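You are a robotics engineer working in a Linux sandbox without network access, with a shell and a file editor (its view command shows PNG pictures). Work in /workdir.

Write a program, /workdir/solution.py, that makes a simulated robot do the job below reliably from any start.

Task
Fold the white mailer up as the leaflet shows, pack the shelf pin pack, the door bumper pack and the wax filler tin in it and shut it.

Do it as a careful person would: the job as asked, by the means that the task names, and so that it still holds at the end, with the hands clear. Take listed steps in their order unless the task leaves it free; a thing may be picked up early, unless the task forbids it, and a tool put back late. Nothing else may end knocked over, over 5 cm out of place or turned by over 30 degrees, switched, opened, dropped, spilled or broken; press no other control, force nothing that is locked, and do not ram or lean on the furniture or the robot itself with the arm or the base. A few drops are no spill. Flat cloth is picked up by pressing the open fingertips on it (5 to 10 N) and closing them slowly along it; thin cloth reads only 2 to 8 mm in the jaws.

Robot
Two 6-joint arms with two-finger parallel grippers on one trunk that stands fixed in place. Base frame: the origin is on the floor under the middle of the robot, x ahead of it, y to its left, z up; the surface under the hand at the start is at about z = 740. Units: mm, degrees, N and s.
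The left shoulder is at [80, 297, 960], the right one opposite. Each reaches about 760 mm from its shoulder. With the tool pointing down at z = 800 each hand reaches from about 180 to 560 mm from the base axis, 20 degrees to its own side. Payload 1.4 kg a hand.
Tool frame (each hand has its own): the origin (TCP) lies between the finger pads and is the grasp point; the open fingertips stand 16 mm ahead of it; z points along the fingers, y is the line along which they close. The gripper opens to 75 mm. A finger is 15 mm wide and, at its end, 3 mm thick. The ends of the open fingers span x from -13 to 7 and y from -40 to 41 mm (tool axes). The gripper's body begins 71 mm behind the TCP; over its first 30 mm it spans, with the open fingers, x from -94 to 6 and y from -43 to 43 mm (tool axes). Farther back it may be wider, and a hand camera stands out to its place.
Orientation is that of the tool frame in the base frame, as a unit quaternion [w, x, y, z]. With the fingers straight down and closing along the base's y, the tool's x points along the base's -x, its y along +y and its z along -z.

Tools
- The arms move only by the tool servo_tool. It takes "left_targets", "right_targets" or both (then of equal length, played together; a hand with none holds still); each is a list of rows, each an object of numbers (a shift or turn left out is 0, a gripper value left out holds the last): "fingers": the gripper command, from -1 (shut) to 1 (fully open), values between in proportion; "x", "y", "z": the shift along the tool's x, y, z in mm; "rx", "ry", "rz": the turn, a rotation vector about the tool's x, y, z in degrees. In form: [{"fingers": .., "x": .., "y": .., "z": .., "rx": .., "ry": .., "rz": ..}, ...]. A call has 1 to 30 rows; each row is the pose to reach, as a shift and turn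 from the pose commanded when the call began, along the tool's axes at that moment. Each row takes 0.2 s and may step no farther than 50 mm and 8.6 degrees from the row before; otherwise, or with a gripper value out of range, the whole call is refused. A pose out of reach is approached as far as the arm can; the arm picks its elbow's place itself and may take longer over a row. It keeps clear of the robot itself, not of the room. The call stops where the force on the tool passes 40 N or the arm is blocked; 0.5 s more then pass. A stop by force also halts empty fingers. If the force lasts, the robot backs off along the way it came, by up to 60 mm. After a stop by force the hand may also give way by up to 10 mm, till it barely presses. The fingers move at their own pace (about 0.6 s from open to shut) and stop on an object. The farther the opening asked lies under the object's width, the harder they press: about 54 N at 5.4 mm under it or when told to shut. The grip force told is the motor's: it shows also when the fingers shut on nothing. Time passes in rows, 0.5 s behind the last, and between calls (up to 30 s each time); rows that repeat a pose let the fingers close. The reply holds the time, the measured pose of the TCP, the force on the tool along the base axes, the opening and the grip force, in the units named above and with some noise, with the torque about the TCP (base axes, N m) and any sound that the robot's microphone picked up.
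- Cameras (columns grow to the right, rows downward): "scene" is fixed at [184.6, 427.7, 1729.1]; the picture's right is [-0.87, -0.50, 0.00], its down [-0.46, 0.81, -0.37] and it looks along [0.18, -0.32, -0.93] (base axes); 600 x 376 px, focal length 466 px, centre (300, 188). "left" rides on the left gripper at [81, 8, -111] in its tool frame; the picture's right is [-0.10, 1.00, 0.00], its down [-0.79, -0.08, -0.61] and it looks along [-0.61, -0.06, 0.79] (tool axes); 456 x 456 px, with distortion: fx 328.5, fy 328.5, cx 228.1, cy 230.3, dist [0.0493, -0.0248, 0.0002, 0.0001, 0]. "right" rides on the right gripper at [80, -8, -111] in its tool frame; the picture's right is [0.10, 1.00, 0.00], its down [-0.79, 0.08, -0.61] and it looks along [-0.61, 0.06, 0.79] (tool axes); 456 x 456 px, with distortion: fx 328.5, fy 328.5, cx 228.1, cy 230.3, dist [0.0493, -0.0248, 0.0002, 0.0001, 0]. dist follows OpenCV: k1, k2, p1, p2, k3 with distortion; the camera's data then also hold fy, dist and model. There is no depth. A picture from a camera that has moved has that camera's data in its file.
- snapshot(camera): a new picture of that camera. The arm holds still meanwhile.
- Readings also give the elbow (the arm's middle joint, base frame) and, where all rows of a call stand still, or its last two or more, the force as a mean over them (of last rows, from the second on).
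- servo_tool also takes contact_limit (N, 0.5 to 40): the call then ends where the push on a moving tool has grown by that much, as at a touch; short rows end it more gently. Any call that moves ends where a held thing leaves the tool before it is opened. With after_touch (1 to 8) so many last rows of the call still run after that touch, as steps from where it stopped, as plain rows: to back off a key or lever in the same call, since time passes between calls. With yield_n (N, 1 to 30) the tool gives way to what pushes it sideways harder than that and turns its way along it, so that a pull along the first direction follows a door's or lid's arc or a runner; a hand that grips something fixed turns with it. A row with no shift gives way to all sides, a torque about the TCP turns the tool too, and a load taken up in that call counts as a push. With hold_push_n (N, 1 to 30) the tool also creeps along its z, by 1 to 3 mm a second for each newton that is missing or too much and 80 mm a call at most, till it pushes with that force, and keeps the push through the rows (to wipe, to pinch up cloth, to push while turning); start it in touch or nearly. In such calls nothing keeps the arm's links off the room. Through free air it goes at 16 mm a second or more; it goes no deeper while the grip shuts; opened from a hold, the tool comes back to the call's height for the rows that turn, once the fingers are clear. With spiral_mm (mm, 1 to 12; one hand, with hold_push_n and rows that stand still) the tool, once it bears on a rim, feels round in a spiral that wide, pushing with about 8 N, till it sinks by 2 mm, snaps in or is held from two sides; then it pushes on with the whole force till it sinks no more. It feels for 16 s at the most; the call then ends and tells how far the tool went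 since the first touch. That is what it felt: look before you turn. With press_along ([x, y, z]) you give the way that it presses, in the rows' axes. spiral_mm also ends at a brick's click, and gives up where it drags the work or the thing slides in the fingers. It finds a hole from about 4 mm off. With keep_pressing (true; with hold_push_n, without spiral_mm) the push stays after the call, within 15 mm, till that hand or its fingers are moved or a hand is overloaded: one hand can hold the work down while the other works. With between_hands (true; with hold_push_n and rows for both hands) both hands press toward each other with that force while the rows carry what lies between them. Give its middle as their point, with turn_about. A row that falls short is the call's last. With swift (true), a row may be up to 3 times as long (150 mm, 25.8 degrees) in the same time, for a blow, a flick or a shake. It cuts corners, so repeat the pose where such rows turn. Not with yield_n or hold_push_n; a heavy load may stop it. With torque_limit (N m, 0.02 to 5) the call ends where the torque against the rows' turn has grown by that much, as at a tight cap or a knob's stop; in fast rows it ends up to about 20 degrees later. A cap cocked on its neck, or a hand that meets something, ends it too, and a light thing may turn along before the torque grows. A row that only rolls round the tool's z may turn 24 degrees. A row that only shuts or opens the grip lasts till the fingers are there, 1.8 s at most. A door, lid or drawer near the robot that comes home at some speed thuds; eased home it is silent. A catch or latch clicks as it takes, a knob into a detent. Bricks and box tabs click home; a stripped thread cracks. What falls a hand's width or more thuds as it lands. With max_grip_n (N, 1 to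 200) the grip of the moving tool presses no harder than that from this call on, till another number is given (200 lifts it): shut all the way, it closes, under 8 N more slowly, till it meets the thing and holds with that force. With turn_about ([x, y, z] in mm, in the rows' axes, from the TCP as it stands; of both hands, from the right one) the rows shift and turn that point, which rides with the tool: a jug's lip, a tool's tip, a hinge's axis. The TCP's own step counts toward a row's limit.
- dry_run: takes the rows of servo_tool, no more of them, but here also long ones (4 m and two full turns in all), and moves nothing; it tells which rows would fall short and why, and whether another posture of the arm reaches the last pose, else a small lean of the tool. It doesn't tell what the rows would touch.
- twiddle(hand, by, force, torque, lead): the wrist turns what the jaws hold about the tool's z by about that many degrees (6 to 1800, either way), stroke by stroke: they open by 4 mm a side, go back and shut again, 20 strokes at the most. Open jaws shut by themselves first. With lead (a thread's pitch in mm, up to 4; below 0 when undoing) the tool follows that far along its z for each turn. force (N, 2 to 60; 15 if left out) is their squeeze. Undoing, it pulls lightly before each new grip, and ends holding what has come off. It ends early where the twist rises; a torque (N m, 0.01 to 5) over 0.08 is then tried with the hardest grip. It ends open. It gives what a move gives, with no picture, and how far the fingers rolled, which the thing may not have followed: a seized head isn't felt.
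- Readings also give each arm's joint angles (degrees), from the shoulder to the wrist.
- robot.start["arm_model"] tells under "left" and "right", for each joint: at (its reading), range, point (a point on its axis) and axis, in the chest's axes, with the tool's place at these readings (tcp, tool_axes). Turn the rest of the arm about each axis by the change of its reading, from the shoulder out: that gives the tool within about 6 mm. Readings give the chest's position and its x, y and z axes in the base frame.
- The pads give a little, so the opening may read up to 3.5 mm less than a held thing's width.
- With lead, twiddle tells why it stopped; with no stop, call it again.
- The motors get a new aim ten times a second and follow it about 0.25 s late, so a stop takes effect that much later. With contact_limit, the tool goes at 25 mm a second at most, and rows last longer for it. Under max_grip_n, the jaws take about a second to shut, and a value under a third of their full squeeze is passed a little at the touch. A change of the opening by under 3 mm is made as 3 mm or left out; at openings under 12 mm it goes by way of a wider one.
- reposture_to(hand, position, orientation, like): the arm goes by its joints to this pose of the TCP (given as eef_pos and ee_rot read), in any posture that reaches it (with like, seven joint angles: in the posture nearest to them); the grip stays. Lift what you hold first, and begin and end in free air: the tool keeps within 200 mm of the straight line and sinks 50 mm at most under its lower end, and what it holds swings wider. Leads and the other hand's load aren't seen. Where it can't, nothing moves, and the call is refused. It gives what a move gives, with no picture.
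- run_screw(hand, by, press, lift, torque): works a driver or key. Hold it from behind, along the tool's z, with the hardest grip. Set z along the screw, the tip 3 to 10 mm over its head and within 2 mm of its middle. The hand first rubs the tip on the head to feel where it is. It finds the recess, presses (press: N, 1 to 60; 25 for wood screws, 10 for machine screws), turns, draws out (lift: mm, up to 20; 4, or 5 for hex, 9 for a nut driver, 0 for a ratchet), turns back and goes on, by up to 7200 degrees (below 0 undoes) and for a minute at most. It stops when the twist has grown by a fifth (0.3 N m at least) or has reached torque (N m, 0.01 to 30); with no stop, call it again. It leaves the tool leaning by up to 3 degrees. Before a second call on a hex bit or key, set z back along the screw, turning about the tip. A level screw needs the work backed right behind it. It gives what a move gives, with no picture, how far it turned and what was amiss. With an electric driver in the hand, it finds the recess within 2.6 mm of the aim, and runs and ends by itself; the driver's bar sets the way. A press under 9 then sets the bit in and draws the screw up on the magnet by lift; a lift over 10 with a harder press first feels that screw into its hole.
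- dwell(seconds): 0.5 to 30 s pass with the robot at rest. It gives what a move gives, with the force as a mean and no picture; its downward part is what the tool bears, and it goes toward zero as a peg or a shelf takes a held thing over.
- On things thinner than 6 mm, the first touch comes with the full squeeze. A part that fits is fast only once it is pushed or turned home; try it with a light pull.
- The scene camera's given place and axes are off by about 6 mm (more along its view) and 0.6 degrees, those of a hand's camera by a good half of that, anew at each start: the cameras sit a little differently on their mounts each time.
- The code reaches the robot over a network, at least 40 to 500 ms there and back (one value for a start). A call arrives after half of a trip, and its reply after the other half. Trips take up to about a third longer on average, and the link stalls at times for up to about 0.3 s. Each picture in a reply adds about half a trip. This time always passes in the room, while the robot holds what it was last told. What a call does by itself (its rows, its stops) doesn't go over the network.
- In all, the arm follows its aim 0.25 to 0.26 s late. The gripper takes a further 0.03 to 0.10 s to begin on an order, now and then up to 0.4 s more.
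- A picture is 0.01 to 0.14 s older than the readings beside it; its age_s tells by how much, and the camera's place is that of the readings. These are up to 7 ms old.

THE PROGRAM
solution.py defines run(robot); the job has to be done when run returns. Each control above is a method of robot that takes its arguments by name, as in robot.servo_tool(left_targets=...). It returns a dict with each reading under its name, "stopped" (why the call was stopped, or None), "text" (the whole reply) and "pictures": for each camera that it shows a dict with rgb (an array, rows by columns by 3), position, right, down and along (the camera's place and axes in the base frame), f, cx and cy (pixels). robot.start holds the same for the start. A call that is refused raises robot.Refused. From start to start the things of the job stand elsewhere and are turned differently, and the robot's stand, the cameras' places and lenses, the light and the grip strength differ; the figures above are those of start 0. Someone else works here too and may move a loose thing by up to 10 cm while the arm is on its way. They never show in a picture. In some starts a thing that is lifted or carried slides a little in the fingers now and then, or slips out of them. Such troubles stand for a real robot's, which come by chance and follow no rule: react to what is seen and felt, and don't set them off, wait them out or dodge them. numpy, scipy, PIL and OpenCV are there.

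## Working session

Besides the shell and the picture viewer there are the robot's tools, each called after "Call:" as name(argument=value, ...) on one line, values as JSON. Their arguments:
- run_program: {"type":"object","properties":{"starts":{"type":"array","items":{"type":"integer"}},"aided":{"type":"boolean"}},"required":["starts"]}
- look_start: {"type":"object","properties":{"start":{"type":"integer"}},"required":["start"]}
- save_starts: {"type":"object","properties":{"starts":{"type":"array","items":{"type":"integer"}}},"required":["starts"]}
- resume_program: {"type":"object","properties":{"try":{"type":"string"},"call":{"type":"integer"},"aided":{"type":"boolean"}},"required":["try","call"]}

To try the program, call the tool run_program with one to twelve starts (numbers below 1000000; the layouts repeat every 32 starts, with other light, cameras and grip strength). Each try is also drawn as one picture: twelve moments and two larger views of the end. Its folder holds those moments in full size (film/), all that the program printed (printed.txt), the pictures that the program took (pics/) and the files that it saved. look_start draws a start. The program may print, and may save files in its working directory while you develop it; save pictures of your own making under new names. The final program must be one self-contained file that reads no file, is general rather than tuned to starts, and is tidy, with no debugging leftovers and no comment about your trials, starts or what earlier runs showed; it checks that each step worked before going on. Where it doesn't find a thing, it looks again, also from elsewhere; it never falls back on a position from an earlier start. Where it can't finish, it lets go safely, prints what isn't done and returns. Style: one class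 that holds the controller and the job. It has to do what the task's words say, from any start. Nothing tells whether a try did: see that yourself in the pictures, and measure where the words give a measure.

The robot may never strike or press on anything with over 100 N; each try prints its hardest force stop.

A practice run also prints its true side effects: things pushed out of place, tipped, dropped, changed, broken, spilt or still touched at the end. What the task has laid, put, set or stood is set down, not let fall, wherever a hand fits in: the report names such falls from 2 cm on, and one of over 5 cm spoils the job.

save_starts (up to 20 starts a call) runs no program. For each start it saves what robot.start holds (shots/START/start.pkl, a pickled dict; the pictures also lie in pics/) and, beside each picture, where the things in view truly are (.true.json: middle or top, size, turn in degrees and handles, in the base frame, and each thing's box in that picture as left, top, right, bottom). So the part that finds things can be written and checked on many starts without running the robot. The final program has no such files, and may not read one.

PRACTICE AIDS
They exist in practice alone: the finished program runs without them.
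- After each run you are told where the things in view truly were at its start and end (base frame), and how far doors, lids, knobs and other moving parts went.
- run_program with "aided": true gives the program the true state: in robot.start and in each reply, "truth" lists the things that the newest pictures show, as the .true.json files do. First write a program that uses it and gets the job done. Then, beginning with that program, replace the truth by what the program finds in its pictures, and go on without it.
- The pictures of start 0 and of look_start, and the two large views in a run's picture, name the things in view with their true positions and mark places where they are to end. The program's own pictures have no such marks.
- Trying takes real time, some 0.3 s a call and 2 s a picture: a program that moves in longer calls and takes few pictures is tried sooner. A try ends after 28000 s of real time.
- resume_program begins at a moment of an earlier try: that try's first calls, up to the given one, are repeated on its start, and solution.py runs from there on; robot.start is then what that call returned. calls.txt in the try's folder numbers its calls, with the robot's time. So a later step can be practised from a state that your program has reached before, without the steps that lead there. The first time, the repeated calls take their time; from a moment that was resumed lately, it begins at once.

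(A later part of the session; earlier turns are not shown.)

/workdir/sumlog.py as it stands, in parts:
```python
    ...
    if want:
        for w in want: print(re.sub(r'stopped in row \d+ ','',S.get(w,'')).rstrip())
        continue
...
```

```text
truly, at the end (base frame, mm): spin cap middle [370.0, -495.0, 755.0], turned 0.0 degrees; spin cap middle [370.0, -561.0, 755.0], turned 0.0 degrees; blue square tile middle [385.0, -400.0, 745.0], turned -90.0 degrees; yellow square tile middle [463.0, -400.0, 745.0], turned -90.0 degrees; black liner middle [500.0, -330.0, 747.0], turned 0.0 degrees; teal oblong tile middle [395.0, -785.0, 745.0], turned 0.0 degrees; yellow square tile middle [541.0, -400.0, 745.0], turned -90.0 degrees; black liner middle [500.0, -285.0, 747.0], turned 0.0 degrees; setting board middle [555.0, -595.0, 766.0], turned -90.0 degrees
truly, parts that move: white mailer front wall turns from 90 (shut) to 0 (open) degrees: 0 at the start, 0 to 150.7 on the way, 89.2 at the end; white mailer right front ear turns from 90 (shut) to 0 (open) degrees: -0 at the start, -36.9 to 153.1 on the way, 89.6 at the end; white mailer right inner wall turns from 90 (shut) to 0 (open) degrees: 0 at the start, 0 to 137.5 on the way, 101.4 at the end; white mailer right outer wall turns from 90 (shut) to 0 (open) degrees: 0 at the start, -3 to 90.5 on the way, 89.7 at the end; white mailer right wall top turns from 90 (shut) to 0 (open) degrees: 0 at the start, -0.3 to 80.4 on the way, 77.9 at the end; white mailer left front ear turns from 90 (shut) to 0 (open) degrees: -0 at the start, -36.9 to 153.1 on the way, 89.6 at the end; white mailer right back ear turns from 90 (shut) to 0 (open) degrees: 0 at the start, 0 to 154.7 on the way, 89.6 at the end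; white mailer back wall turns from 90 (shut) to 0 (open) degrees: -0 at the start, -0.4 to 91.6 on the way, 91.2 at the end

start 212: the program ran to its end; ended at 1096 s after 648 calls; force stops 0; side effects: none; picture: runs/067_start212/film.png
truly, at the start (base frame, mm): white mailer middle [349.0, 124.0, 741.0], turned -113.0 degrees; shelf pin pack middle [578.0, -256.0, 749.0], turned -59.0 degrees; white mailer inside top [353.0, 123.0, 743.0], turned -113.0 degrees; door bumper pack middle [556.0, -160.0, 748.0], turned -69.0 degrees; wax filler tin middle [365.0, -166.0, 749.0], turned 169.0 degrees; black liner middle [400.0, -285.0, 747.0], turned 0.0 degrees; black liner middle [400.0, -330.0, 747.0], turned 0.0 degrees; white mailer right inner wall middle [272.0, -57.0, 741.0], turned to 0.0 degrees (shut 90.0, open 0.0); white mailer right wall top middle [285.0, -24.0, 741.0], turned to 0.0 degrees (shut 90.0, open 0.0); white mailer right back ear middle [388.0, -20.0, 741.0], turned to 0.0 degrees (shut 90.0, open 0.0); white mailer right front ear middle [218.0, 53.0, 741.0], turned to -0.0 degrees (shut 90.0, open 0.0); white mailer right outer wall middle [300.0, 9.0, 741.0], turned to 0.0 degrees (shut 90.0, open 0.0); white mailer right lid wing middle [479.0, -47.0, 741.0], turned to 0.0 degrees (shut 90.0, open 0.0); white mailer front wall middle [263.0, 161.0, 741.0], turned to 0.0 degrees (shut 90.0, open 0.0); yellow square tile middle [363.0, -400.0, 745.0], turned -90.0 degrees; blue square tile middle [285.0, -400.0, 745.0], turned -90.0 degrees
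truly, at the end (base frame, mm): spin cap middle [270.0, -495.0, 755.0], turned 0.0 degrees; spin cap middle [270.0, -561.0, 755.0], turned 0.0 degrees; blue square tile middle [285.0, -400.0, 745.0], turned -90.0 degrees; yellow square tile middle [363.0, -400.0, 745.0], turned -90.0 degrees; black liner middle [400.0, -330.0, 747.0], turned 0.0 degrees; yellow square tile middle [441.0, -400.0, 745.0], turned -90.0 degrees; setting board middle [455.0, -595.0, 766.0], turned -90.0 degrees; black liner middle [400.0, -285.0, 747.0], turned 0.0 degrees; teal oblong tile middle [295.0, -785.0, 745.0], turned 0.0 degrees; blue square tile middle [519.0, -400.0, 745.0], turned -90.0 degrees; white oblong tile middle [423.0, -785.0, 745.0], turned 0.0 degrees; white oblong tile middle [295.0, -863.0, 745.0], turned 0.0 degrees
truly, parts that move: white mailer right inner wall turns from 90 (shut) to 0 (open) degrees: 0 at the start, 0 to 136.9 on the way, 101.1 at the end; white mailer right wall top turns from 90 (shut) to 0 (open) degrees: 0 at the start, -0.3 to 81 on the way, 78.1 at the end; white mailer right back ear turns from 90 (shut) to 0 (open) degrees: 0 at the start, 0 to 154.9 on the way, 89.6 at the end; white mailer right front ear turns from 90 (shut) to 0 (open) degrees: -0 at the start, -39.1 to 153.3 on the way, 89.6 at the end; white mailer right outer wall turns from 90 (shut) to 0 (open) degrees: 0 at the start, -2.1 to 90.4 on the way, 89.7 at the end; white mailer right lid wing turns from 90 (shut) to 0 (open) degrees: 0 at the start, -0.2 to 151 on the way, 89.4 at the end; white mailer front wall turns from 90 (shut) to 0 (open) degrees: 0 at the start, 0 to 151.2 on the way, 89.2 at the end; white mailer left front ear turns from 90 (shut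) to 0 (open) degrees: -0 at the start, -39.1 to 153.2 on the way, 89.5 at the end

start 213: the program ran to its end; ended at 1062 s after 616 calls; force stops 0; side effects: none; picture: runs/067_start213/film.png
truly, at the start (base frame, mm): white mailer middle [446.0, 241.0, 741.0], turned -79.0 degrees; shelf pin pack middle [372.0, -35.0, 749.0], turned -64.0 degrees; white mailer inside top [450.0, 241.0, 743.0], turned -79.0 degrees; door bumper pack middle [633.0, 1.0, 748.0], turned 4.0 degrees; wax filler tin middle [584.0, -85.0, 749.0], turned -7.0 degrees; white mailer front wall middle [354.0, 222.0, 741.0], turned to 0.0 degrees (shut 90.0, open 0.0); blue square tile middle [385.0, -250.0, 745.0], turned -90.0 degrees; white mailer right front ear middle [378.0, 107.0, 741.0], turned to -0.0 degrees (shut 90.0, open 0.0); black liner middle [500.0, -135.0, 747.0], turned 0.0 degrees; black liner middle [500.0, -180.0, 747.0], turned 0.0 degrees; yellow square tile middle [463.0, -250.0, 745.0], turned -90.0 degrees; white mailer right inner wall middle [485.0, 47.0, 741.0], turned to 0.0 degrees (shut 90.0, open 0.0); white mailer left front ear middle [331.0, 337.0, 741.0], turned to -0.0 degrees (shut 90.0, open 0.0); white mailer right wall top middle [478.0, 82.0, 741.0], turned to 0.0 degrees (shut 90.0, open 0.0); white mailer right outer wall middle [471.0, 117.0, 741.0], turned to 0.0 degrees (shut 90.0, open 0.0); yellow square tile middle [541.0, -250.0, 745.0], turned -90.0 degrees
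truly, at the end (base frame, mm): spin cap middle [370.0, -411.0, 755.0], turned 0.0 degrees; spin cap middle [370.0, -345.0, 755.0], turned 0.0 degrees; teal oblong tile middle [395.0, -635.0, 745.0], turned 0.0 degrees; white oblong tile middle [395.0, -713.0, 745.0], turned 0.0 degrees; blue square tile middle [385.0, -250.0, 745.0], turned -90.0 degrees; white oblong tile middle [523.0, -635.0, 745.0], turned 0.0 degrees; yellow square tile middle [463.0, -250.0, 745.0], turned -90.0 degrees; setting board middle [555.0, -445.0, 766.0], turned -90.0 degrees
truly, parts that move: white mailer front wall turns from 90 (shut) to 0 (open) degrees: 0 at the start, 0 to 150.7 on the way, 89.2 at the end; white mailer right front ear turns from 90 (shut) to 0 (open) degrees: -0 at the start, -37.6 to 153.5 on the way, 89.6 at the end; white mailer right inner wall turns from 90 (shut) to 0 (open) degrees: 0 at the start, 0 to 137 on the way, 101.3 at the end; white mailer left front ear turns from 90 (shut) to 0 (open) degrees: -0 at the start, -37.6 to 153.4 on the way, 89.6 at the end; white mailer right wall top turns from 90 (shut) to 0 (open) degrees: 0 at the start, -0.2 to 80.4 on the way, 77.9 at the end; white mailer right outer wall turns from 90 (shut) to 0 (open) degrees: 0 at the start, -3.1 to 90.4 on the way, 89.7 at the end; white mailer left inner wall turns from 90 (shut) to 0 (open) degrees: 0 at the start, 0 to 140.6 on the way, 100.9 at the end; white mailer left wall top turns from 90 (shut) to 0 (open) degrees: 0 at the start, -0.4 to 81.6 on the way, 78.3 at the end

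start 214: the program ran to its end; ended at 1460 s after 707 calls; force stops 0; side effects: none; picture: runs/067_start214/film.png
truly, at the start (base frame, mm): white mailer middle [391.0, 195.0, 741.0], turned -118.0 degrees; shelf pin pack middle [437.0, -78.0, 749.0], turned 46.0 degrees; white mailer inside top [394.0, 193.0, 743.0], turned -118.0 degrees; door bumper pack middle [349.0, -131.0, 748.0], turned 93.0 degrees; wax filler tin middle [672.0, -63.0, 749.0], turned 55.0 degrees; spin cap middle [320.0, -511.0, 755.0], turned 0.0 degrees; spin cap middle [320.0, -445.0, 755.0], turned 0.0 degrees; white mailer right outer wall middle [332.0, 84.0, 741.0], turned to 0.0 degrees (shut 90.0, open 0.0); white mailer front wall middle [308.0, 239.0, 741.0], turned to 0.0 degrees (shut 90.0, open 0.0); white mailer right front ear middle [254.0, 135.0, 741.0], turned to -0.0 degrees (shut 90.0, open 0.0); white mailer right wall top middle [315.0, 52.0, 741.0], turned to 0.0 degrees (shut 90.0, open 0.0); white mailer back wall middle [474.0, 150.0, 741.0], turned to -0.0 degrees (shut 90.0, open 0.0); white mailer right back ear middle [417.0, 47.0, 741.0], turned to 0.0 degrees (shut 90.0, open 0.0); blue square tile middle [335.0, -350.0, 745.0], turned -90.0 degrees; yellow square tile middle [413.0, -350.0, 745.0], turned -90.0 degrees; white mailer right inner wall middle [298.0, 21.0, 741.0], turned to 0.0 degrees (shut 90.0, open 0.0)
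truly, at the end (base frame, mm): spin cap middle [320.0, -511.0, 755.0], turned 0.0 degrees; spin cap middle [320.0, -445.0, 755.0], turned 0.0 degrees; blue square tile middle [335.0, -350.0, 745.0], turned -90.0 degrees; yellow square tile middle [413.0, -350.0, 745.0], turned -90.0 degrees; teal oblong tile middle [345.0, -735.0, 745.0], turned 0.0 degrees; setting board middle [505.0, -545.0, 766.0], turned -90.0 degrees; yellow square tile middle [491.0, -350.0, 745.0], turned -90.0 degrees; black liner middle [450.0, -280.0, 747.0], turned 0.0 degrees; white oblong tile middle [345.0, -813.0, 745.0], turned 0.0 degrees; black liner middle [450.0, -235.0, 747.0], turned 0.0 degrees; white oblong tile middle [473.0, -735.0, 745.0], turned 0.0 degrees
truly, parts that move: white mailer right outer wall turns from 90 (shut) to 0 (open) degrees: 0 at the start, -2.2 to 90.5 on the way, 89.7 at the end; white mailer front wall turns from 90 (shut) to 0 (open) degrees: 0 at the start, 0 to 150.3 on the way, 89.3 at the end; white mailer right front ear turns from 90 (shut) to 0 (open) degrees: -0 at the start, -35.6 to 153.3 on the way, 89.6 at the end; white mailer right wall top turns from 90 (shut) to 0 (open) degrees: 0 at the start, -0.3 to 81 on the way, 78.3 at the end; white mailer back wall turns from 90 (shut) to 0 (open) degrees: -0 at the start, -1.5 to 91.4 on the way, 91.2 at the end; white mailer right back ear turns from 90 (shut) to 0 (open) degrees: 0 at the start, 0 to 154.7 on the way, 89.6 at the end; white mailer right inner wall turns from 90 (shut) to 0 (open) degrees: 0 at the start, 0 to 137.7 on the way, 100.9 at the end; white mailer left front ear turns from 90 (shut) to 0 (open) degrees: -0 at the start, -35.6 to 153.3 on the way, 89.6 at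 the end

start 215: the program ran to its end; ended at 1117 s after 577 calls; force stops 0; side effects: none; picture: runs/067_start215/film.png
truly, at the start (base frame, mm): white mailer middle [324.0, 100.0, 741.0], turned -94.0 degrees; shelf pin pack middle [340.0, -174.0, 749.0], turned -87.0 degrees; white mailer inside top [328.0, 100.0, 743.0], turned -94.0 degrees; door bumper pack middle [541.0, -128.0, 748.0], turned 0.0 degrees; wax filler tin middle [458.0, -142.0, 749.0], turned -10.0 degrees; white mailer front wall middle [231.0, 106.0, 741.0], turned to 0.0 degrees (shut 90.0, open 0.0); white mailer back wall middle [418.0, 94.0, 741.0], turned to -0.0 degrees (shut 90.0, open 0.0); white mailer left outer wall middle [332.0, 226.0, 741.0], turned to 0.0 degrees (shut 90.0, open 0.0); white mailer left front ear middle [239.0, 223.0, 741.0], turned to -0.0 degrees (shut 90.0, open 0.0); white mailer right outer wall middle [316.0, -26.0, 741.0], turned to 0.0 degrees (shut 90.0, open 0.0); white mailer right front ear middle [224.0, -11.0, 741.0], turned to -0.0 degrees (shut 90.0, open 0.0); white mailer left back ear middle [424.0, 212.0, 741.0], turned to 0.0 degrees (shut 90.0, open 0.0); white mailer left wall top middle [334.0, 262.0, 741.0], turned to 0.0 degrees (shut 90.0, open 0.0); white mailer right back ear middle [409.0, -23.0, 741.0], turned to 0.0 degrees (shut 90.0, open 0.0); white mailer right inner wall middle [312.0, -97.0, 741.0], turned to 0.0 degrees (shut 90.0, open 0.0); white mailer right wall top middle [314.0, -61.0, 741.0], turned to 0.0 degrees (shut 90.0, open 0.0)
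truly, at the end (base frame, mm): spin cap middle [270.0, -511.0, 755.0], turned 0.0 degrees; spin cap middle [270.0, -445.0, 755.0], turned 0.0 degrees; blue square tile middle [285.0, -350.0, 745.0], turned -90.0 degrees; yellow square tile middle [363.0, -350.0, 745.0], turned -90.0 degrees; teal oblong tile middle [295.0, -735.0, 745.0], turned 0.0 degrees; setting board middle [455.0, -545.0, 766.0], turned -90.0 degrees; yellow square tile middle [441.0, -350.0, 745.0], turned -90.0 degrees; black liner middle [400.0, -280.0, 747.0], turned 0.0 degrees; black liner middle [400.0, -235.0, 747.0], turned 0.0 degrees; white oblong tile middle [423.0, -735.0, 745.0], turned 0.0 degrees; white oblong tile middle [295.0, -813.0, 745.0], turned 0.0 degrees; blue square tile middle [519.0, -350.0, 745.0], turned -90.0 degrees
truly, parts that move: white mailer front wall turns from 90 (shut) to 0 (open) degrees: 0 at the start, 0 to 152.2 on the way, 89.4 at the end; white mailer back wall turns from 90 (shut) to 0 (open) degrees: -0 at the start, -0.4 to 91.3 on the way, 91.2 at the end; white mailer left outer wall turns from 90 (shut) to 0 (open) degrees: 0 at the start, -0.1 to 90.5 on the way, 89.7 at the end; white mailer left front ear turns from 90 (shut) to 0 (open) degrees: -0 at the start, -41.5 to 154.1 on the way, 89.6 at the end; white mailer right outer wall turns from 90 (shut) to 0 (open) degrees: 0 at the start, -2.5 to 90.4 on the way, 89.7 at the end; white mailer right front ear turns from 90 (shut) to 0 (open) degrees: -0 at the start, -41.5 to 152.5 on the way, 89.6 at the end; white mailer left back ear turns from 90 (shut) to 0 (open) degrees: 0 at the start, 0 to 153.6 on the way, 89.5 at the end; white mailer left wall top turns from 90 (shut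) to 0 (open) degrees: 0 at the start, -0.4 to 81.5 on the way, 78.6 at the end

start 216: the program ran to its end; ended at 733 s after 337 calls; force stops 0; side effects: none; picture: runs/067_start216/film.png
truly, at the start (base frame, mm): white mailer middle [401.0, 188.0, 741.0], turned -149.0 degrees; shelf pin pack middle [498.0, -143.0, 749.0], turned -86.0 degrees; white mailer inside top [403.0, 185.0, 743.0], turned -149.0 degrees; door bumper pack middle [499.0, -223.0, 748.0], turned 107.0 degrees; wax filler tin middle [347.0, -154.0, 749.0], turned -146.0 degrees; black liner middle [450.0, -285.0, 747.0], turned 0.0 degrees; white mailer right outer wall middle [293.0, 123.0, 741.0], turned to -0.0 degrees (shut 90.0, open 0.0); white mailer right front ear middle [253.0, 207.0, 741.0], turned to -0.0 degrees (shut 90.0, open 0.0); white mailer right wall top middle [262.0, 105.0, 741.0], turned to -0.0 degrees (shut 90.0, open 0.0); white mailer right lid wing middle [406.0, -27.0, 741.0], turned to 0.0 degrees (shut 90.0, open 0.0); white mailer right inner wall middle [232.0, 87.0, 741.0], turned to -0.0 degrees (shut 90.0, open 0.0); black liner middle [450.0, -330.0, 747.0], turned 0.0 degrees; white mailer front wall middle [353.0, 269.0, 741.0], turned to 0.0 degrees (shut 90.0, open 0.0); white mailer right back ear middle [348.0, 48.0, 741.0], turned to 0.0 degrees (shut 90.0, open 0.0); white mailer back wall middle [450.0, 108.0, 741.0], turned to -0.0 degrees (shut 90.0, open 0.0); blue square tile middle [335.0, -400.0, 745.0], turned -90.0 degrees
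truly, at the end (base frame, mm): white mailer middle [310.0, 17.0, 742.0], turned -19.0 degrees; shelf pin pack middle [498.0, -143.0, 749.0], turned -86.0 degrees; white mailer inside top [311.0, 21.0, 743.0], turned -19.0 degrees; door bumper pack middle [499.0, -223.0, 748.0], turned 107.0 degrees; wax filler tin middle [347.0, -154.0, 749.0], turned -146.0 degrees; white mailer front wall middle [290.0, -40.0, 774.0], turned to 91.5 degrees (shut 90.0, open 0.0); white mailer left front ear middle [178.0, -15.0, 773.0], turned to -26.9 degrees (shut 90.0, open 0.0); white mailer left outer wall middle [191.0, 58.0, 741.0], turned to -0.8 degrees (shut 90.0, open 0.0); white mailer left wall top middle [157.0, 70.0, 741.0], turned to -0.1 degrees (shut 90.0, open 0.0); white mailer right front ear middle [397.0, -86.0, 773.0], turned to -20.2 degrees (shut 90.0, open 0.0); white mailer back wall middle [340.0, 107.0, 742.0], turned to -0.0 degrees (shut 90.0, open 0.0); white mailer left inner wall middle [123.0, 81.0, 740.0], turned to -0.0 degrees (shut 90.0, open 0.0); white mailer left back ear middle [229.0, 143.0, 742.0], turned to 0.2 degrees (shut 90.0, open 0.0); white mailer right outer wall middle [429.0, -23.0, 742.0], turned to 0.1 degrees (shut 90.0, open 0.0); white mailer right wall top middle [463.0, -35.0, 742.0], turned to 0.0 degrees (shut 90.0, open 0.0); white mailer right back ear middle [451.0, 67.0, 742.0], turned to 0.8 degrees (shut 90.0, open 0.0)
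truly, parts that move: white mailer right outer wall turns from 90 (shut) to 0 (open) degrees: -0 at the start, -0 to 0.8 on the way, 0.1 at the end; white mailer right front ear turns from 90 (shut) to 0 (open) degrees: -0 at the start, -53.2 to -0 on the way, -20.2 at the end; white mailer right wall top turns from 90 (shut) to 0 (open) degrees: -0 at the start, -0 to 0.1 on the way, 0 at the end; white mailer right lid wing turns from 90 (shut) to 0 (open) degrees: 0 at the start, 0 to 0.5 on the way, 0.5 at the end; white mailer right inner wall turns from 90 (shut) to 0 (open) degrees: -0 at the start, -0 to -0 on the way, -0 at the end; white mailer front wall turns from 90 (shut) to 0 (open) degrees: 0 at the start, 0 to 154.9 on the way, 91.5 at the end; white mailer right back ear turns from 90 (shut) to 0 (open) degrees: 0 at the start, 0 to 0.9 on the way, 0.8 at the end; white mailer back wall turns from 90 (shut) to 0 (open) degrees: -0 at the start, -0.1 to 2.3 on the way, -0 at the end

start 217: the program ran to its end; ended at 1201 s after 687 calls; force stops 0; side effects: none; picture: runs/067_start217/film.png
truly, at the start (base frame, mm): white mailer middle [471.0, 123.0, 741.0], turned -71.0 degrees; shelf pin pack middle [579.0, -210.0, 749.0], turned -154.0 degrees; white mailer inside top [475.0, 125.0, 743.0], turned -71.0 degrees; door bumper pack middle [691.0, -38.0, 748.0], turned 128.0 degrees; wax filler tin middle [398.0, -149.0, 749.0], turned -76.0 degrees; white mailer left front ear middle [346.0, 205.0, 741.0], turned to -0.0 degrees (shut 90.0, open 0.0); white mailer front wall middle [383.0, 93.0, 741.0], turned to 0.0 degrees (shut 90.0, open 0.0); white mailer right front ear middle [421.0, -18.0, 741.0], turned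 to -0.0 degrees (shut 90.0, open 0.0); white mailer left outer wall middle [431.0, 243.0, 741.0], turned to 0.0 degrees (shut 90.0, open 0.0); white mailer left wall top middle [419.0, 277.0, 741.0], turned to 0.0 degrees (shut 90.0, open 0.0); white mailer left inner wall middle [408.0, 310.0, 741.0], turned to 0.0 degrees (shut 90.0, open 0.0); white mailer right inner wall middle [535.0, -63.0, 741.0], turned to 0.0 degrees (shut 90.0, open 0.0); white mailer right wall top middle [523.0, -30.0, 741.0], turned to 0.0 degrees (shut 90.0, open 0.0); white mailer right outer wall middle [512.0, 4.0, 741.0], turned to 0.0 degrees (shut 90.0, open 0.0); black liner middle [550.0, -285.0, 747.0], turned 0.0 degrees; blue square tile middle [435.0, -400.0, 745.0], turned -90.0 degrees
truly, at the end (base frame, mm): white mailer middle [406.0, 119.0, 741.0], turned -92.0 degrees; shelf pin pack middle [624.0, -220.0, 749.0], turned -180.0 degrees; white mailer inside top [410.0, 119.0, 743.0], turned -92.0 degrees; door bumper pack middle [492.0, -177.0, 748.0], turned 124.0 degrees; wax filler tin middle [398.0, -149.0, 749.0], turned -76.0 degrees; white mailer right lid wing middle [467.0, 10.0, 867.0], turned to -1.4 degrees (shut 90.0, open 0.0); white mailer right wall top middle [403.0, 29.0, 807.0], turned to 79.0 degrees (shut 90.0, open 0.0); white mailer right outer wall middle [403.0, 26.0, 774.0], turned to 89.7 degrees (shut 90.0, open 0.0); white mailer right inner wall middle [403.0, 33.0, 776.0], turned to 100.2 degrees (shut 90.0, open 0.0); black liner middle [550.0, -285.0, 747.0], turned 0.0 degrees; black liner middle [550.0, -330.0, 747.0], turned 0.0 degrees; blue square tile middle [435.0, -400.0, 745.0], turned -90.0 degrees; white mailer lid middle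 [471.0, 117.0, 866.0], turned to -1.1 degrees (shut 90.0, open 0.0); white mailer front wall middle [344.0, 121.0, 774.0], turned to 89.1 degrees (shut 90.0, open 0.0); white mailer tuck flap middle [474.0, 117.0, 955.0], turned to 0.0 degrees (shut 90.0, open 0.0); white mailer back wall middle [468.0, 117.0, 774.0], turned to 89.0 degrees (shut 90.0, open 0.0)
truly, parts that move: white mailer left front ear turns from 90 (shut) to 0 (open) degrees: -0 at the start, -37.2 to 153.7 on the way, 89.5 at the end; white mailer front wall turns from 90 (shut) to 0 (open) degrees: 0 at the start, 0 to 150.7 on the way, 89.1 at the end; white mailer right front ear turns from 90 (shut) to 0 (open) degrees: -0 at the start, -37.2 to 152.8 on the way, 89.6 at the end; white mailer left outer wall turns from 90 (shut) to 0 (open) degrees: 0 at the start, -0.1 to 90.4 on the way, 89.6 at the end; white mailer left wall top turns from 90 (shut) to 0 (open) degrees: 0 at the start, -0.4 to 81.9 on the way, 80.9 at the end; white mailer left inner wall turns from 90 (shut) to 0 (open) degrees: 0 at the start, 0 to 131.6 on the way, 98.4 at the end; white mailer right inner wall turns from 90 (shut) to 0 (open) degrees: 0 at the start, 0 to 139.9 on the way, 100.2 at the end; white mailer right wall top turns from 90 (shut) to 0 (open) degrees: 0 at the start, -0.3 to 80.2 on the way, 79 at the end

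start 229: the program ran to its end; ended at 1150 s after 617 calls; force stops 0; side effects: none; picture: runs/067_start229/film.png
truly, at the start (base frame, mm): white mailer middle [416.0, 228.0, 741.0], turned -142.0 degrees; shelf pin pack middle [336.0, -6.0, 749.0], turned -27.0 degrees; white mailer inside top [419.0, 225.0, 743.0], turned -142.0 degrees; door bumper pack middle [561.0, -108.0, 748.0], turned -174.0 degrees; wax filler tin middle [290.0, -115.0, 749.0], turned 19.0 degrees; white mailer right front ear middle [267.0, 230.0, 741.0], turned to -0.0 degrees (shut 90.0, open 0.0); white mailer right outer wall middle [316.0, 151.0, 741.0], turned to 0.0 degrees (shut 90.0, open 0.0); white mailer front wall middle [359.0, 302.0, 741.0], turned to 0.0 degrees (shut 90.0, open 0.0); white mailer right wall top middle [288.0, 129.0, 741.0], turned to 0.0 degrees (shut 90.0, open 0.0); white mailer right inner wall middle [260.0, 108.0, 741.0], turned to 0.0 degrees (shut 90.0, open 0.0); black liner middle [400.0, -185.0, 747.0], turned 0.0 degrees; white mailer right back ear middle [380.0, 83.0, 741.0], turned to 0.0 degrees (shut 90.0, open 0.0); white mailer right lid wing middle [446.0, 15.0, 741.0], turned to 0.0 degrees (shut 90.0, open 0.0); white mailer back wall middle [474.0, 153.0, 741.0], turned to -0.0 degrees (shut 90.0, open 0.0); black liner middle [400.0, -230.0, 747.0], turned 0.0 degrees; white mailer left front ear middle [453.0, 373.0, 741.0], turned to -0.0 degrees (shut 90.0, open 0.0)
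truly, at the end (base frame, mm): spin cap middle [270.0, -461.0, 755.0], turned 0.0 degrees; spin cap middle [270.0, -395.0, 755.0], turned 0.0 degrees; teal oblong tile middle [295.0, -685.0, 745.0], turned 0.0 degrees; blue square tile middle [285.0, -300.0, 745.0], turned -90.0 degrees; setting board middle [455.0, -495.0, 766.0], turned -90.0 degrees; yellow square tile middle [363.0, -300.0, 745.0], turned -90.0 degrees; white oblong tile middle [295.0, -763.0, 745.0], turned 0.0 degrees; white oblong tile middle [423.0, -685.0, 745.0], turned 0.0 degrees; yellow square tile middle [441.0, -300.0, 745.0], turned -90.0 degrees; black liner middle [400.0, -230.0, 747.0], turned 0.0 degrees; black liner middle [400.0, -185.0, 747.0], turned 0.0 degrees; blue square tile middle [519.0, -300.0, 745.0], turned -90.0 degrees
truly, parts that move: white mailer right front ear turns from 90 (shut) to 0 (open) degrees: -0 at the start, -37.7 to 153.2 on the way, 89.6 at the end; white mailer right outer wall turns from 90 (shut) to 0 (open) degrees: 0 at the start, -2 to 90.4 on the way, 89.7 at the end; white mailer front wall turns from 90 (shut) to 0 (open) degrees: 0 at the start, 0 to 150.8 on the way, 89.2 at the end; white mailer right wall top turns from 90 (shut) to 0 (open) degrees: 0 at the start, -0.4 to 81 on the way, 78.4 at the end; white mailer right inner wall turns from 90 (shut) to 0 (open) degrees: 0 at the start, 0 to 140.3 on the way, 100.8 at the end; white mailer right back ear turns from 90 (shut) to 0 (open) degrees: 0 at the start, 0 to 154.2 on the way, 89.6 at the end; white mailer right lid wing turns from 90 (shut) to 0 (open) degrees: 0 at the start, -1.6 to 150.8 on the way, 89.5 at the end; white mailer back wall turns from 90 (shut) to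 0 (open) degrees: -0 at the start, -0.4 to 91.5 on the way, 91.2 at the end

start 230: the program ran to its end; ended at 1353 s after 773 calls; force stops 0; side effects: wj mailer flap is still touched; picture: runs/067_start230/film.png
truly, at the start (base frame, mm): white mailer middle [397.0, 219.0, 741.0], turned -47.0 degrees; shelf pin pack middle [405.0, -57.0, 749.0], turned -119.0 degrees; white mailer inside top [400.0, 222.0, 743.0], turned -47.0 degrees; door bumper pack middle [619.0, -42.0, 748.0], turned 63.0 degrees; wax filler tin middle [307.0, -12.0, 749.0], turned -162.0 degrees; black liner middle [400.0, -185.0, 747.0], turned 0.0 degrees; white mailer front wall middle [329.0, 155.0, 741.0], turned to 0.0 degrees (shut 90.0, open 0.0); black liner middle [400.0, -230.0, 747.0], turned 0.0 degrees; white mailer left front ear middle [249.0, 242.0, 741.0], turned to -0.0 degrees (shut 90.0, open 0.0); white mailer left outer wall middle [311.0, 311.0, 741.0], turned to 0.0 degrees (shut 90.0, open 0.0); white mailer left wall top middle [287.0, 337.0, 741.0], turned to 0.0 degrees (shut 90.0, open 0.0); white mailer right front ear middle [410.0, 70.0, 741.0], turned to -0.0 degrees (shut 90.0, open 0.0); white mailer back wall middle [466.0, 283.0, 741.0], turned to -0.0 degrees (shut 90.0, open 0.0); white mailer left back ear middle [385.0, 368.0, 741.0], turned to 0.0 degrees (shut 90.0, open 0.0); white mailer left inner wall middle [263.0, 363.0, 741.0], turned to 0.0 degrees (shut 90.0, open 0.0); blue square tile middle [285.0, -300.0, 745.0], turned -90.0 degrees
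truly, at the end (base frame, mm): white mailer middle [310.0, -111.0, 741.0], turned -122.0 degrees; shelf pin pack middle [342.0, -75.0, 752.0], turned -120.0 degrees; white mailer inside top [314.0, -113.0, 743.0], turned -122.0 degrees; door bumper pack middle [282.0, -127.0, 751.0], turned 149.0 degrees; wax filler tin middle [320.0, -161.0, 752.0], turned 114.0 degrees; white mailer left lid wing middle [380.0, -55.0, 864.0], turned to 84.6 degrees (shut 90.0, open 0.0); white mailer left wall top middle [358.0, -35.0, 807.0], turned to 75.4 degrees (shut 90.0, open 0.0); white mailer left inner wall middle [356.0, -38.0, 776.0], turned to 103.7 degrees (shut 90.0, open 0.0); white mailer left outer wall middle [359.0, -32.0, 774.0], turned to 89.8 degrees (shut 90.0, open 0.0); white mailer lid middle [356.0, -140.0, 866.0], turned to 4.8 degrees (shut 90.0, open 0.0); white mailer tuck flap middle [341.0, -130.0, 952.0], turned to 19.0 degrees (shut 90.0, open 0.0); white mailer front wall middle [258.0, -79.0, 774.0], turned to 89.5 degrees (shut 90.0, open 0.0); white mailer back wall middle [362.0, -143.0, 774.0], turned to 91.1 degrees (shut 90.0, open 0.0); white mailer right lid wing middle [292.0, -197.0, 864.0], turned to 89.6 degrees (shut 90.0, open 0.0); white mailer right wall top middle [263.0, -188.0, 807.0], turned to 88.0 degrees (shut 90.0, open 0.0); white mailer right inner wall middle [265.0, -185.0, 775.0], turned to 91.3 degrees (shut 90.0, open 0.0)
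truly, parts that move: white mailer front wall turns from 90 (shut) to 0 (open) degrees: 0 at the start, 0 to 151.1 on the way, 89.5 at the end; white mailer left front ear turns from 90 (shut) to 0 (open) degrees: -0 at the start, -39.2 to 153.9 on the way, 89.6 at the end; white mailer left outer wall turns from 90 (shut) to 0 (open) degrees: 0 at the start, -0.1 to 90.5 on the way, 89.8 at the end; white mailer left wall top turns from 90 (shut) to 0 (open) degrees: 0 at the start, -0.3 to 81.1 on the way, 75.4 at the end; white mailer right front ear turns from 90 (shut) to 0 (open) degrees: -0 at the start, -39.2 to 153.2 on the way, 89.5 at the end; white mailer back wall turns from 90 (shut) to 0 (open) degrees: -0 at the start, -0.4 to 91.1 on the way, 91.1 at the end; white mailer left back ear turns from 90 (shut) to 0 (open) degrees: 0 at the start, 0 to 153.6 on the way, 89.6 at the end; white mailer left inner wall turns from 90 (shut) to 0 (open) degrees: 0 at the start, 0 to 139.4 on the way, 103.7 at the end
```

```bash
cd /workdir; for n in 208 209 210 211 212 213 214 215 216 217 229 230; do echo "#$n $(grep -h inject runs/067_start$n/log.txt | head -1) $(tail -1 runs/067_start$n/log.txt | cut -c1-80)"; grep -h "TROUBLE" runs/067_start$n/log.txt | sed 's/stopped in row//' | cut -c1-190; done
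```

```text
#208   inject 16 [('right_side', 'jaws')] == end [591] t=1083
  [362] TROUBLE injected jaws @ note:2071 latch:1357 roll_side:1333 lock:1372
#209   inject 17 [('right_side', 'rolled')] == end [679] t=1202
  [409] TROUBLE injected rolled @ note:2071 roll_side:1327 lock:1372
  [434] TROUBLE the right hand has not got hold of the card @ take:1125 latch:1346 roll_side:1333 lock:1372
#210   inject 18 [('right_side', 'click'), ('left_side', 'raised', 2)] == end [621] t=1029
  [314] TROUBLE injected raised @ note:2071 raise_back:1270 <lambda>:1477
  [408] TROUBLE injected click @ note:2072 bear:1343 latch:1362 roll_side:1333 lock:1372
#211   inject 19 [('left_side', 'click')] == end [623] t=1175
  [364] TROUBLE injected click @ note:2073 bear:1343 latch:1362 roll_side:1333 lock:1372
#212   inject 20 [('left_side', 'gripped', 3), ('lid', '(36')] == end [648] t=1096
  [322] TROUBLE injected gripped @ note:2071 take:1126 hand_over:1470
  [580] TROUBLE injected (36 @ note:2071 follow:1809 lower_lid:1823 step_lid:1843
#213   inject 21 [('left_side', 'rolled')] == end [616] t=1062
  [364] TROUBLE injected rolled @ note:2071 roll_side:1327 lock:1372
#214   inject 22 [('right_side', '13')] == end [707] t=1459
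  [467] TROUBLE injected 13 @ note:2071 bear:1343 latch:1362 roll_side:1333 lock:1372
#215   inject 23 [('lid', 'real')] == end [577] t=1116
#216   inject 24 [('front', 'pinched'), ('wings', 'over')] Trouble('the front flap does not stay upright')
  [56] TROUBLE left hand out of reach, approached as far as the arm can: row 1 (row 1: the arm would meet the other arm; shor @ drag:1099 step_turn:1427
  [144] TROUBLE injected pinched @ note:2071 pinch_up:1161 crease:1179 stand_up:1201 step_front:1431
  [256] TROUBLE the front flap does not stay upright @ stand_up:1221 step_front:1431
  [334] TROUBLE the front flap does not stay upright @ stand_up:1221 step_front:1431
#217   inject 25 [('front_ears', 'over')] Trouble('the shelf pin pack does not get into the mailer')
  [157] TROUBLE injected over @ note:2071 twist:1230 twist_in:1246 step_front_ears:1451
  [518] TROUBLE the shelf pin pack does not get into the mailer @ pack:1686 step_pack:1693
  [601] TROUBLE the shelf pin pack does not get into the mailer @ pack:1686 step_pack:1693
  [684] TROUBLE the shelf pin pack does not get into the mailer @ pack:1686 step_pack:1693
#229   inject 5 [] == end [617] t=1150
#230   inject 6 [('tuck', 'over'), ('x', 'knock')] Trouble('the mailer is not to be seen')
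  [585] TROUBLE injected over @ note:2071 step_tuck:1760
  [686] TROUBLE the lid does not stay shut @ step_lid:1861
  [728] TROUBLE the mailer is not to be seen @ study:795 study:2014 look:776 approach:825 step_lid:1845
  [770] TROUBLE the mailer is not to be seen @ study:795 study:2014 look:776 approach:825 step_lid:1845
```

```bash
cd /workdir && ls && wc -l src/*.py
```

```text
__pycache__
b.sh
chk.py
ctl.py
dry.pkl
e1.py
ed.py
edge.pkl
ex
final_057.py
geo.py
hit.pkl
k.pkl
kin.py
last.sh
lay.py
lib.py
log.py
log.txt
lookstat.py
mk.py
mk.sh
montage.py
moved.py
off.py
pics
reg.py
rp.py
rs.py
runs
shots
shw.py
sim.py
simall.sh
solution.py
spots.sh
src
src_049
src_050
src_051
src_052
src_053
src_054
src_055
src_056
src_057
src_058
src_063
src_067
st.py
start0
sumlog.py
t1.py
t10.py
t11.py
t12.py
t13.py
t14.py
t15.py
t16.py
t17.py
t18.py
t19.py
t2.py
t20.py
t21.py
t22.py
t3.py
t4.py
t5.py
t50.py
t51.py
t52.py
t53.py
t54.py
t55.py
t56.py
t57.py
t58.py
t59.py
t6.py
t60.py
t61.py
t62.py
t63.py
t64.py
t65.py
t66.py
t7.py
t70.py
t71.py
t72.py
t73.py
t74.py
t75.py
t76.py
t8.py
t9.py
tail.py
v
vis0.py
   215 src/a_math.py
   139 src/a_sight.py
   282 src/b_motion.py
   379 src/c_vision.py
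   486 src/d_steps.py
    95 src/dev.py
   193 src/e_pack.py
   263 src/f_lid.py
  2052 total
```

```bash
cd /workdir && ls runs/067_start217 && grep -n "" runs/067_start217/log.txt | sed -n '1,400p' | cut -c1-200 | grep -n -i -E "pack|pins|clasp|fetch|trouble|draw" | head -80
```

```text
calls.txt
film
film.png
log.txt
pics
printed.txt
rec.pkl
solution.py
states.pkl
11:11:[40] fetch door bumper pack to (np.float64(491.0), np.float64(-165.0)) by [] 
14:14:[45] drawn r [275 -45 14] e[0 -2 1] F[-1 3 4] g0.0/0
58:58:  [157] TROUBLE injected over @ note:2071 twist:1230 twist_in:1246 step_front_ears:1451
158:158:== pack [464] t=812
159:159:[468] look step_pack 0.69 e[ 3.1 -1.2  0.4]  B(406,119,-92,0) front:89 back:89
163:163:[470] shelf pin pack (116, 30) 
165:165:[473] fetch shelf pin pack to (np.float64(521.0), np.float64(-75.0)) by [] 
168:168:[478] fetch shelf pin pack to (np.float64(521.0), np.float64(-75.0)) by [] 
171:171:[483] fetch shelf pin pack to (np.float64(521.0), np.float64(-75.0)) by [] 
174:174:[488] fetch shelf pin pack to (np.float64(521.0), np.float64(-75.0)) by [] 
177:177:[493] fetch shelf pin pack to (np.float64(521.0), np.float64(-75.0)) by [] 
180:180:[498] fetch shelf pin pack to (np.float64(521.0), np.float64(-75.0)) by [] 
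183:183:[503] fetch shelf pin pack to (np.float64(521.0), np.float64(-75.0)) by [] 
186:186:[508] fetch shelf pin pack to (np.float64(521.0), np.float64(-75.0)) by [] 
189:189:[513] fetch shelf pin pack to (np.float64(521.0), np.float64(-75.0)) by [] 
192:192:  [518] TROUBLE the shelf pin pack does not get into the mailer @ pack:1686 step_pack:1693
199:199:[549] look step_pack 0.66 
203:203:[551] fetch shelf pin pack to (np.float64(511.0), np.float64(-75.0)) by [] 
206:206:[556] fetch shelf pin pack to (np.float64(511.0), np.float64(-75.0)) by [] 
209:209:[561] fetch shelf pin pack to (np.float64(511.0), np.float64(-75.0)) by [] 
212:212:[566] fetch shelf pin pack to (np.float64(511.0), np.float64(-75.0)) by [] 
215:215:[571] fetch shelf pin pack to (np.float64(511.0), np.float64(-75.0)) by [] 
218:218:[576] fetch shelf pin pack to (np.float64(511.0), np.float64(-75.0)) by [] 
221:221:[581] fetch shelf pin pack to (np.float64(511.0), np.float64(-75.0)) by [] 
224:224:[586] fetch shelf pin pack to (np.float64(511.0), np.float64(-75.0)) by [] 
227:227:[591] fetch shelf pin pack to (np.float64(511.0), np.float64(-75.0)) by [] 
230:230:[596] fetch shelf pin pack to (np.float64(511.0), np.float64(-75.0)) by [] 
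233:233:  [601] TROUBLE the shelf pin pack does not get into the mailer @ pack:1686 step_pack:1693
240:240:[632] look step_pack 0.67 
244:244:[634] fetch shelf pin pack to (np.float64(511.0), np.float64(-75.0)) by [] 
247:247:[639] fetch shelf pin pack to (np.float64(511.0), np.float64(-75.0)) by [] 
250:250:[644] fetch shelf pin pack to (np.float64(511.0), np.float64(-75.0)) by [] 
253:253:[649] fetch shelf pin pack to (np.float64(511.0), np.float64(-75.0)) by [] 
256:256:[654] fetch shelf pin pack to (np.float64(511.0), np.float64(-75.0)) by [] 
259:259:[659] fetch shelf pin pack to (np.float64(511.0), np.float64(-75.0)) by [] 
262:262:[664] fetch shelf pin pack to (np.float64(511.0), np.float64(-75.0)) by [] 
265:265:[669] fetch shelf pin pack to (np.float64(511.0), np.float64(-75.0)) by [] 
268:268:[674] fetch shelf pin pack to (np.float64(511.0), np.float64(-75.0)) by [] 
271:271:[679] fetch shelf pin pack to (np.float64(511.0), np.float64(-75.0)) by [] 
274:274:  [684] TROUBLE the shelf pin pack does not get into the mailer @ pack:1686 step_pack:1693
277:277:  File pack:1686 < step_pack:1693 < attempt:1912 < run:2053
278:278:Trouble('the shelf pin pack does not get into the mailer')
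```

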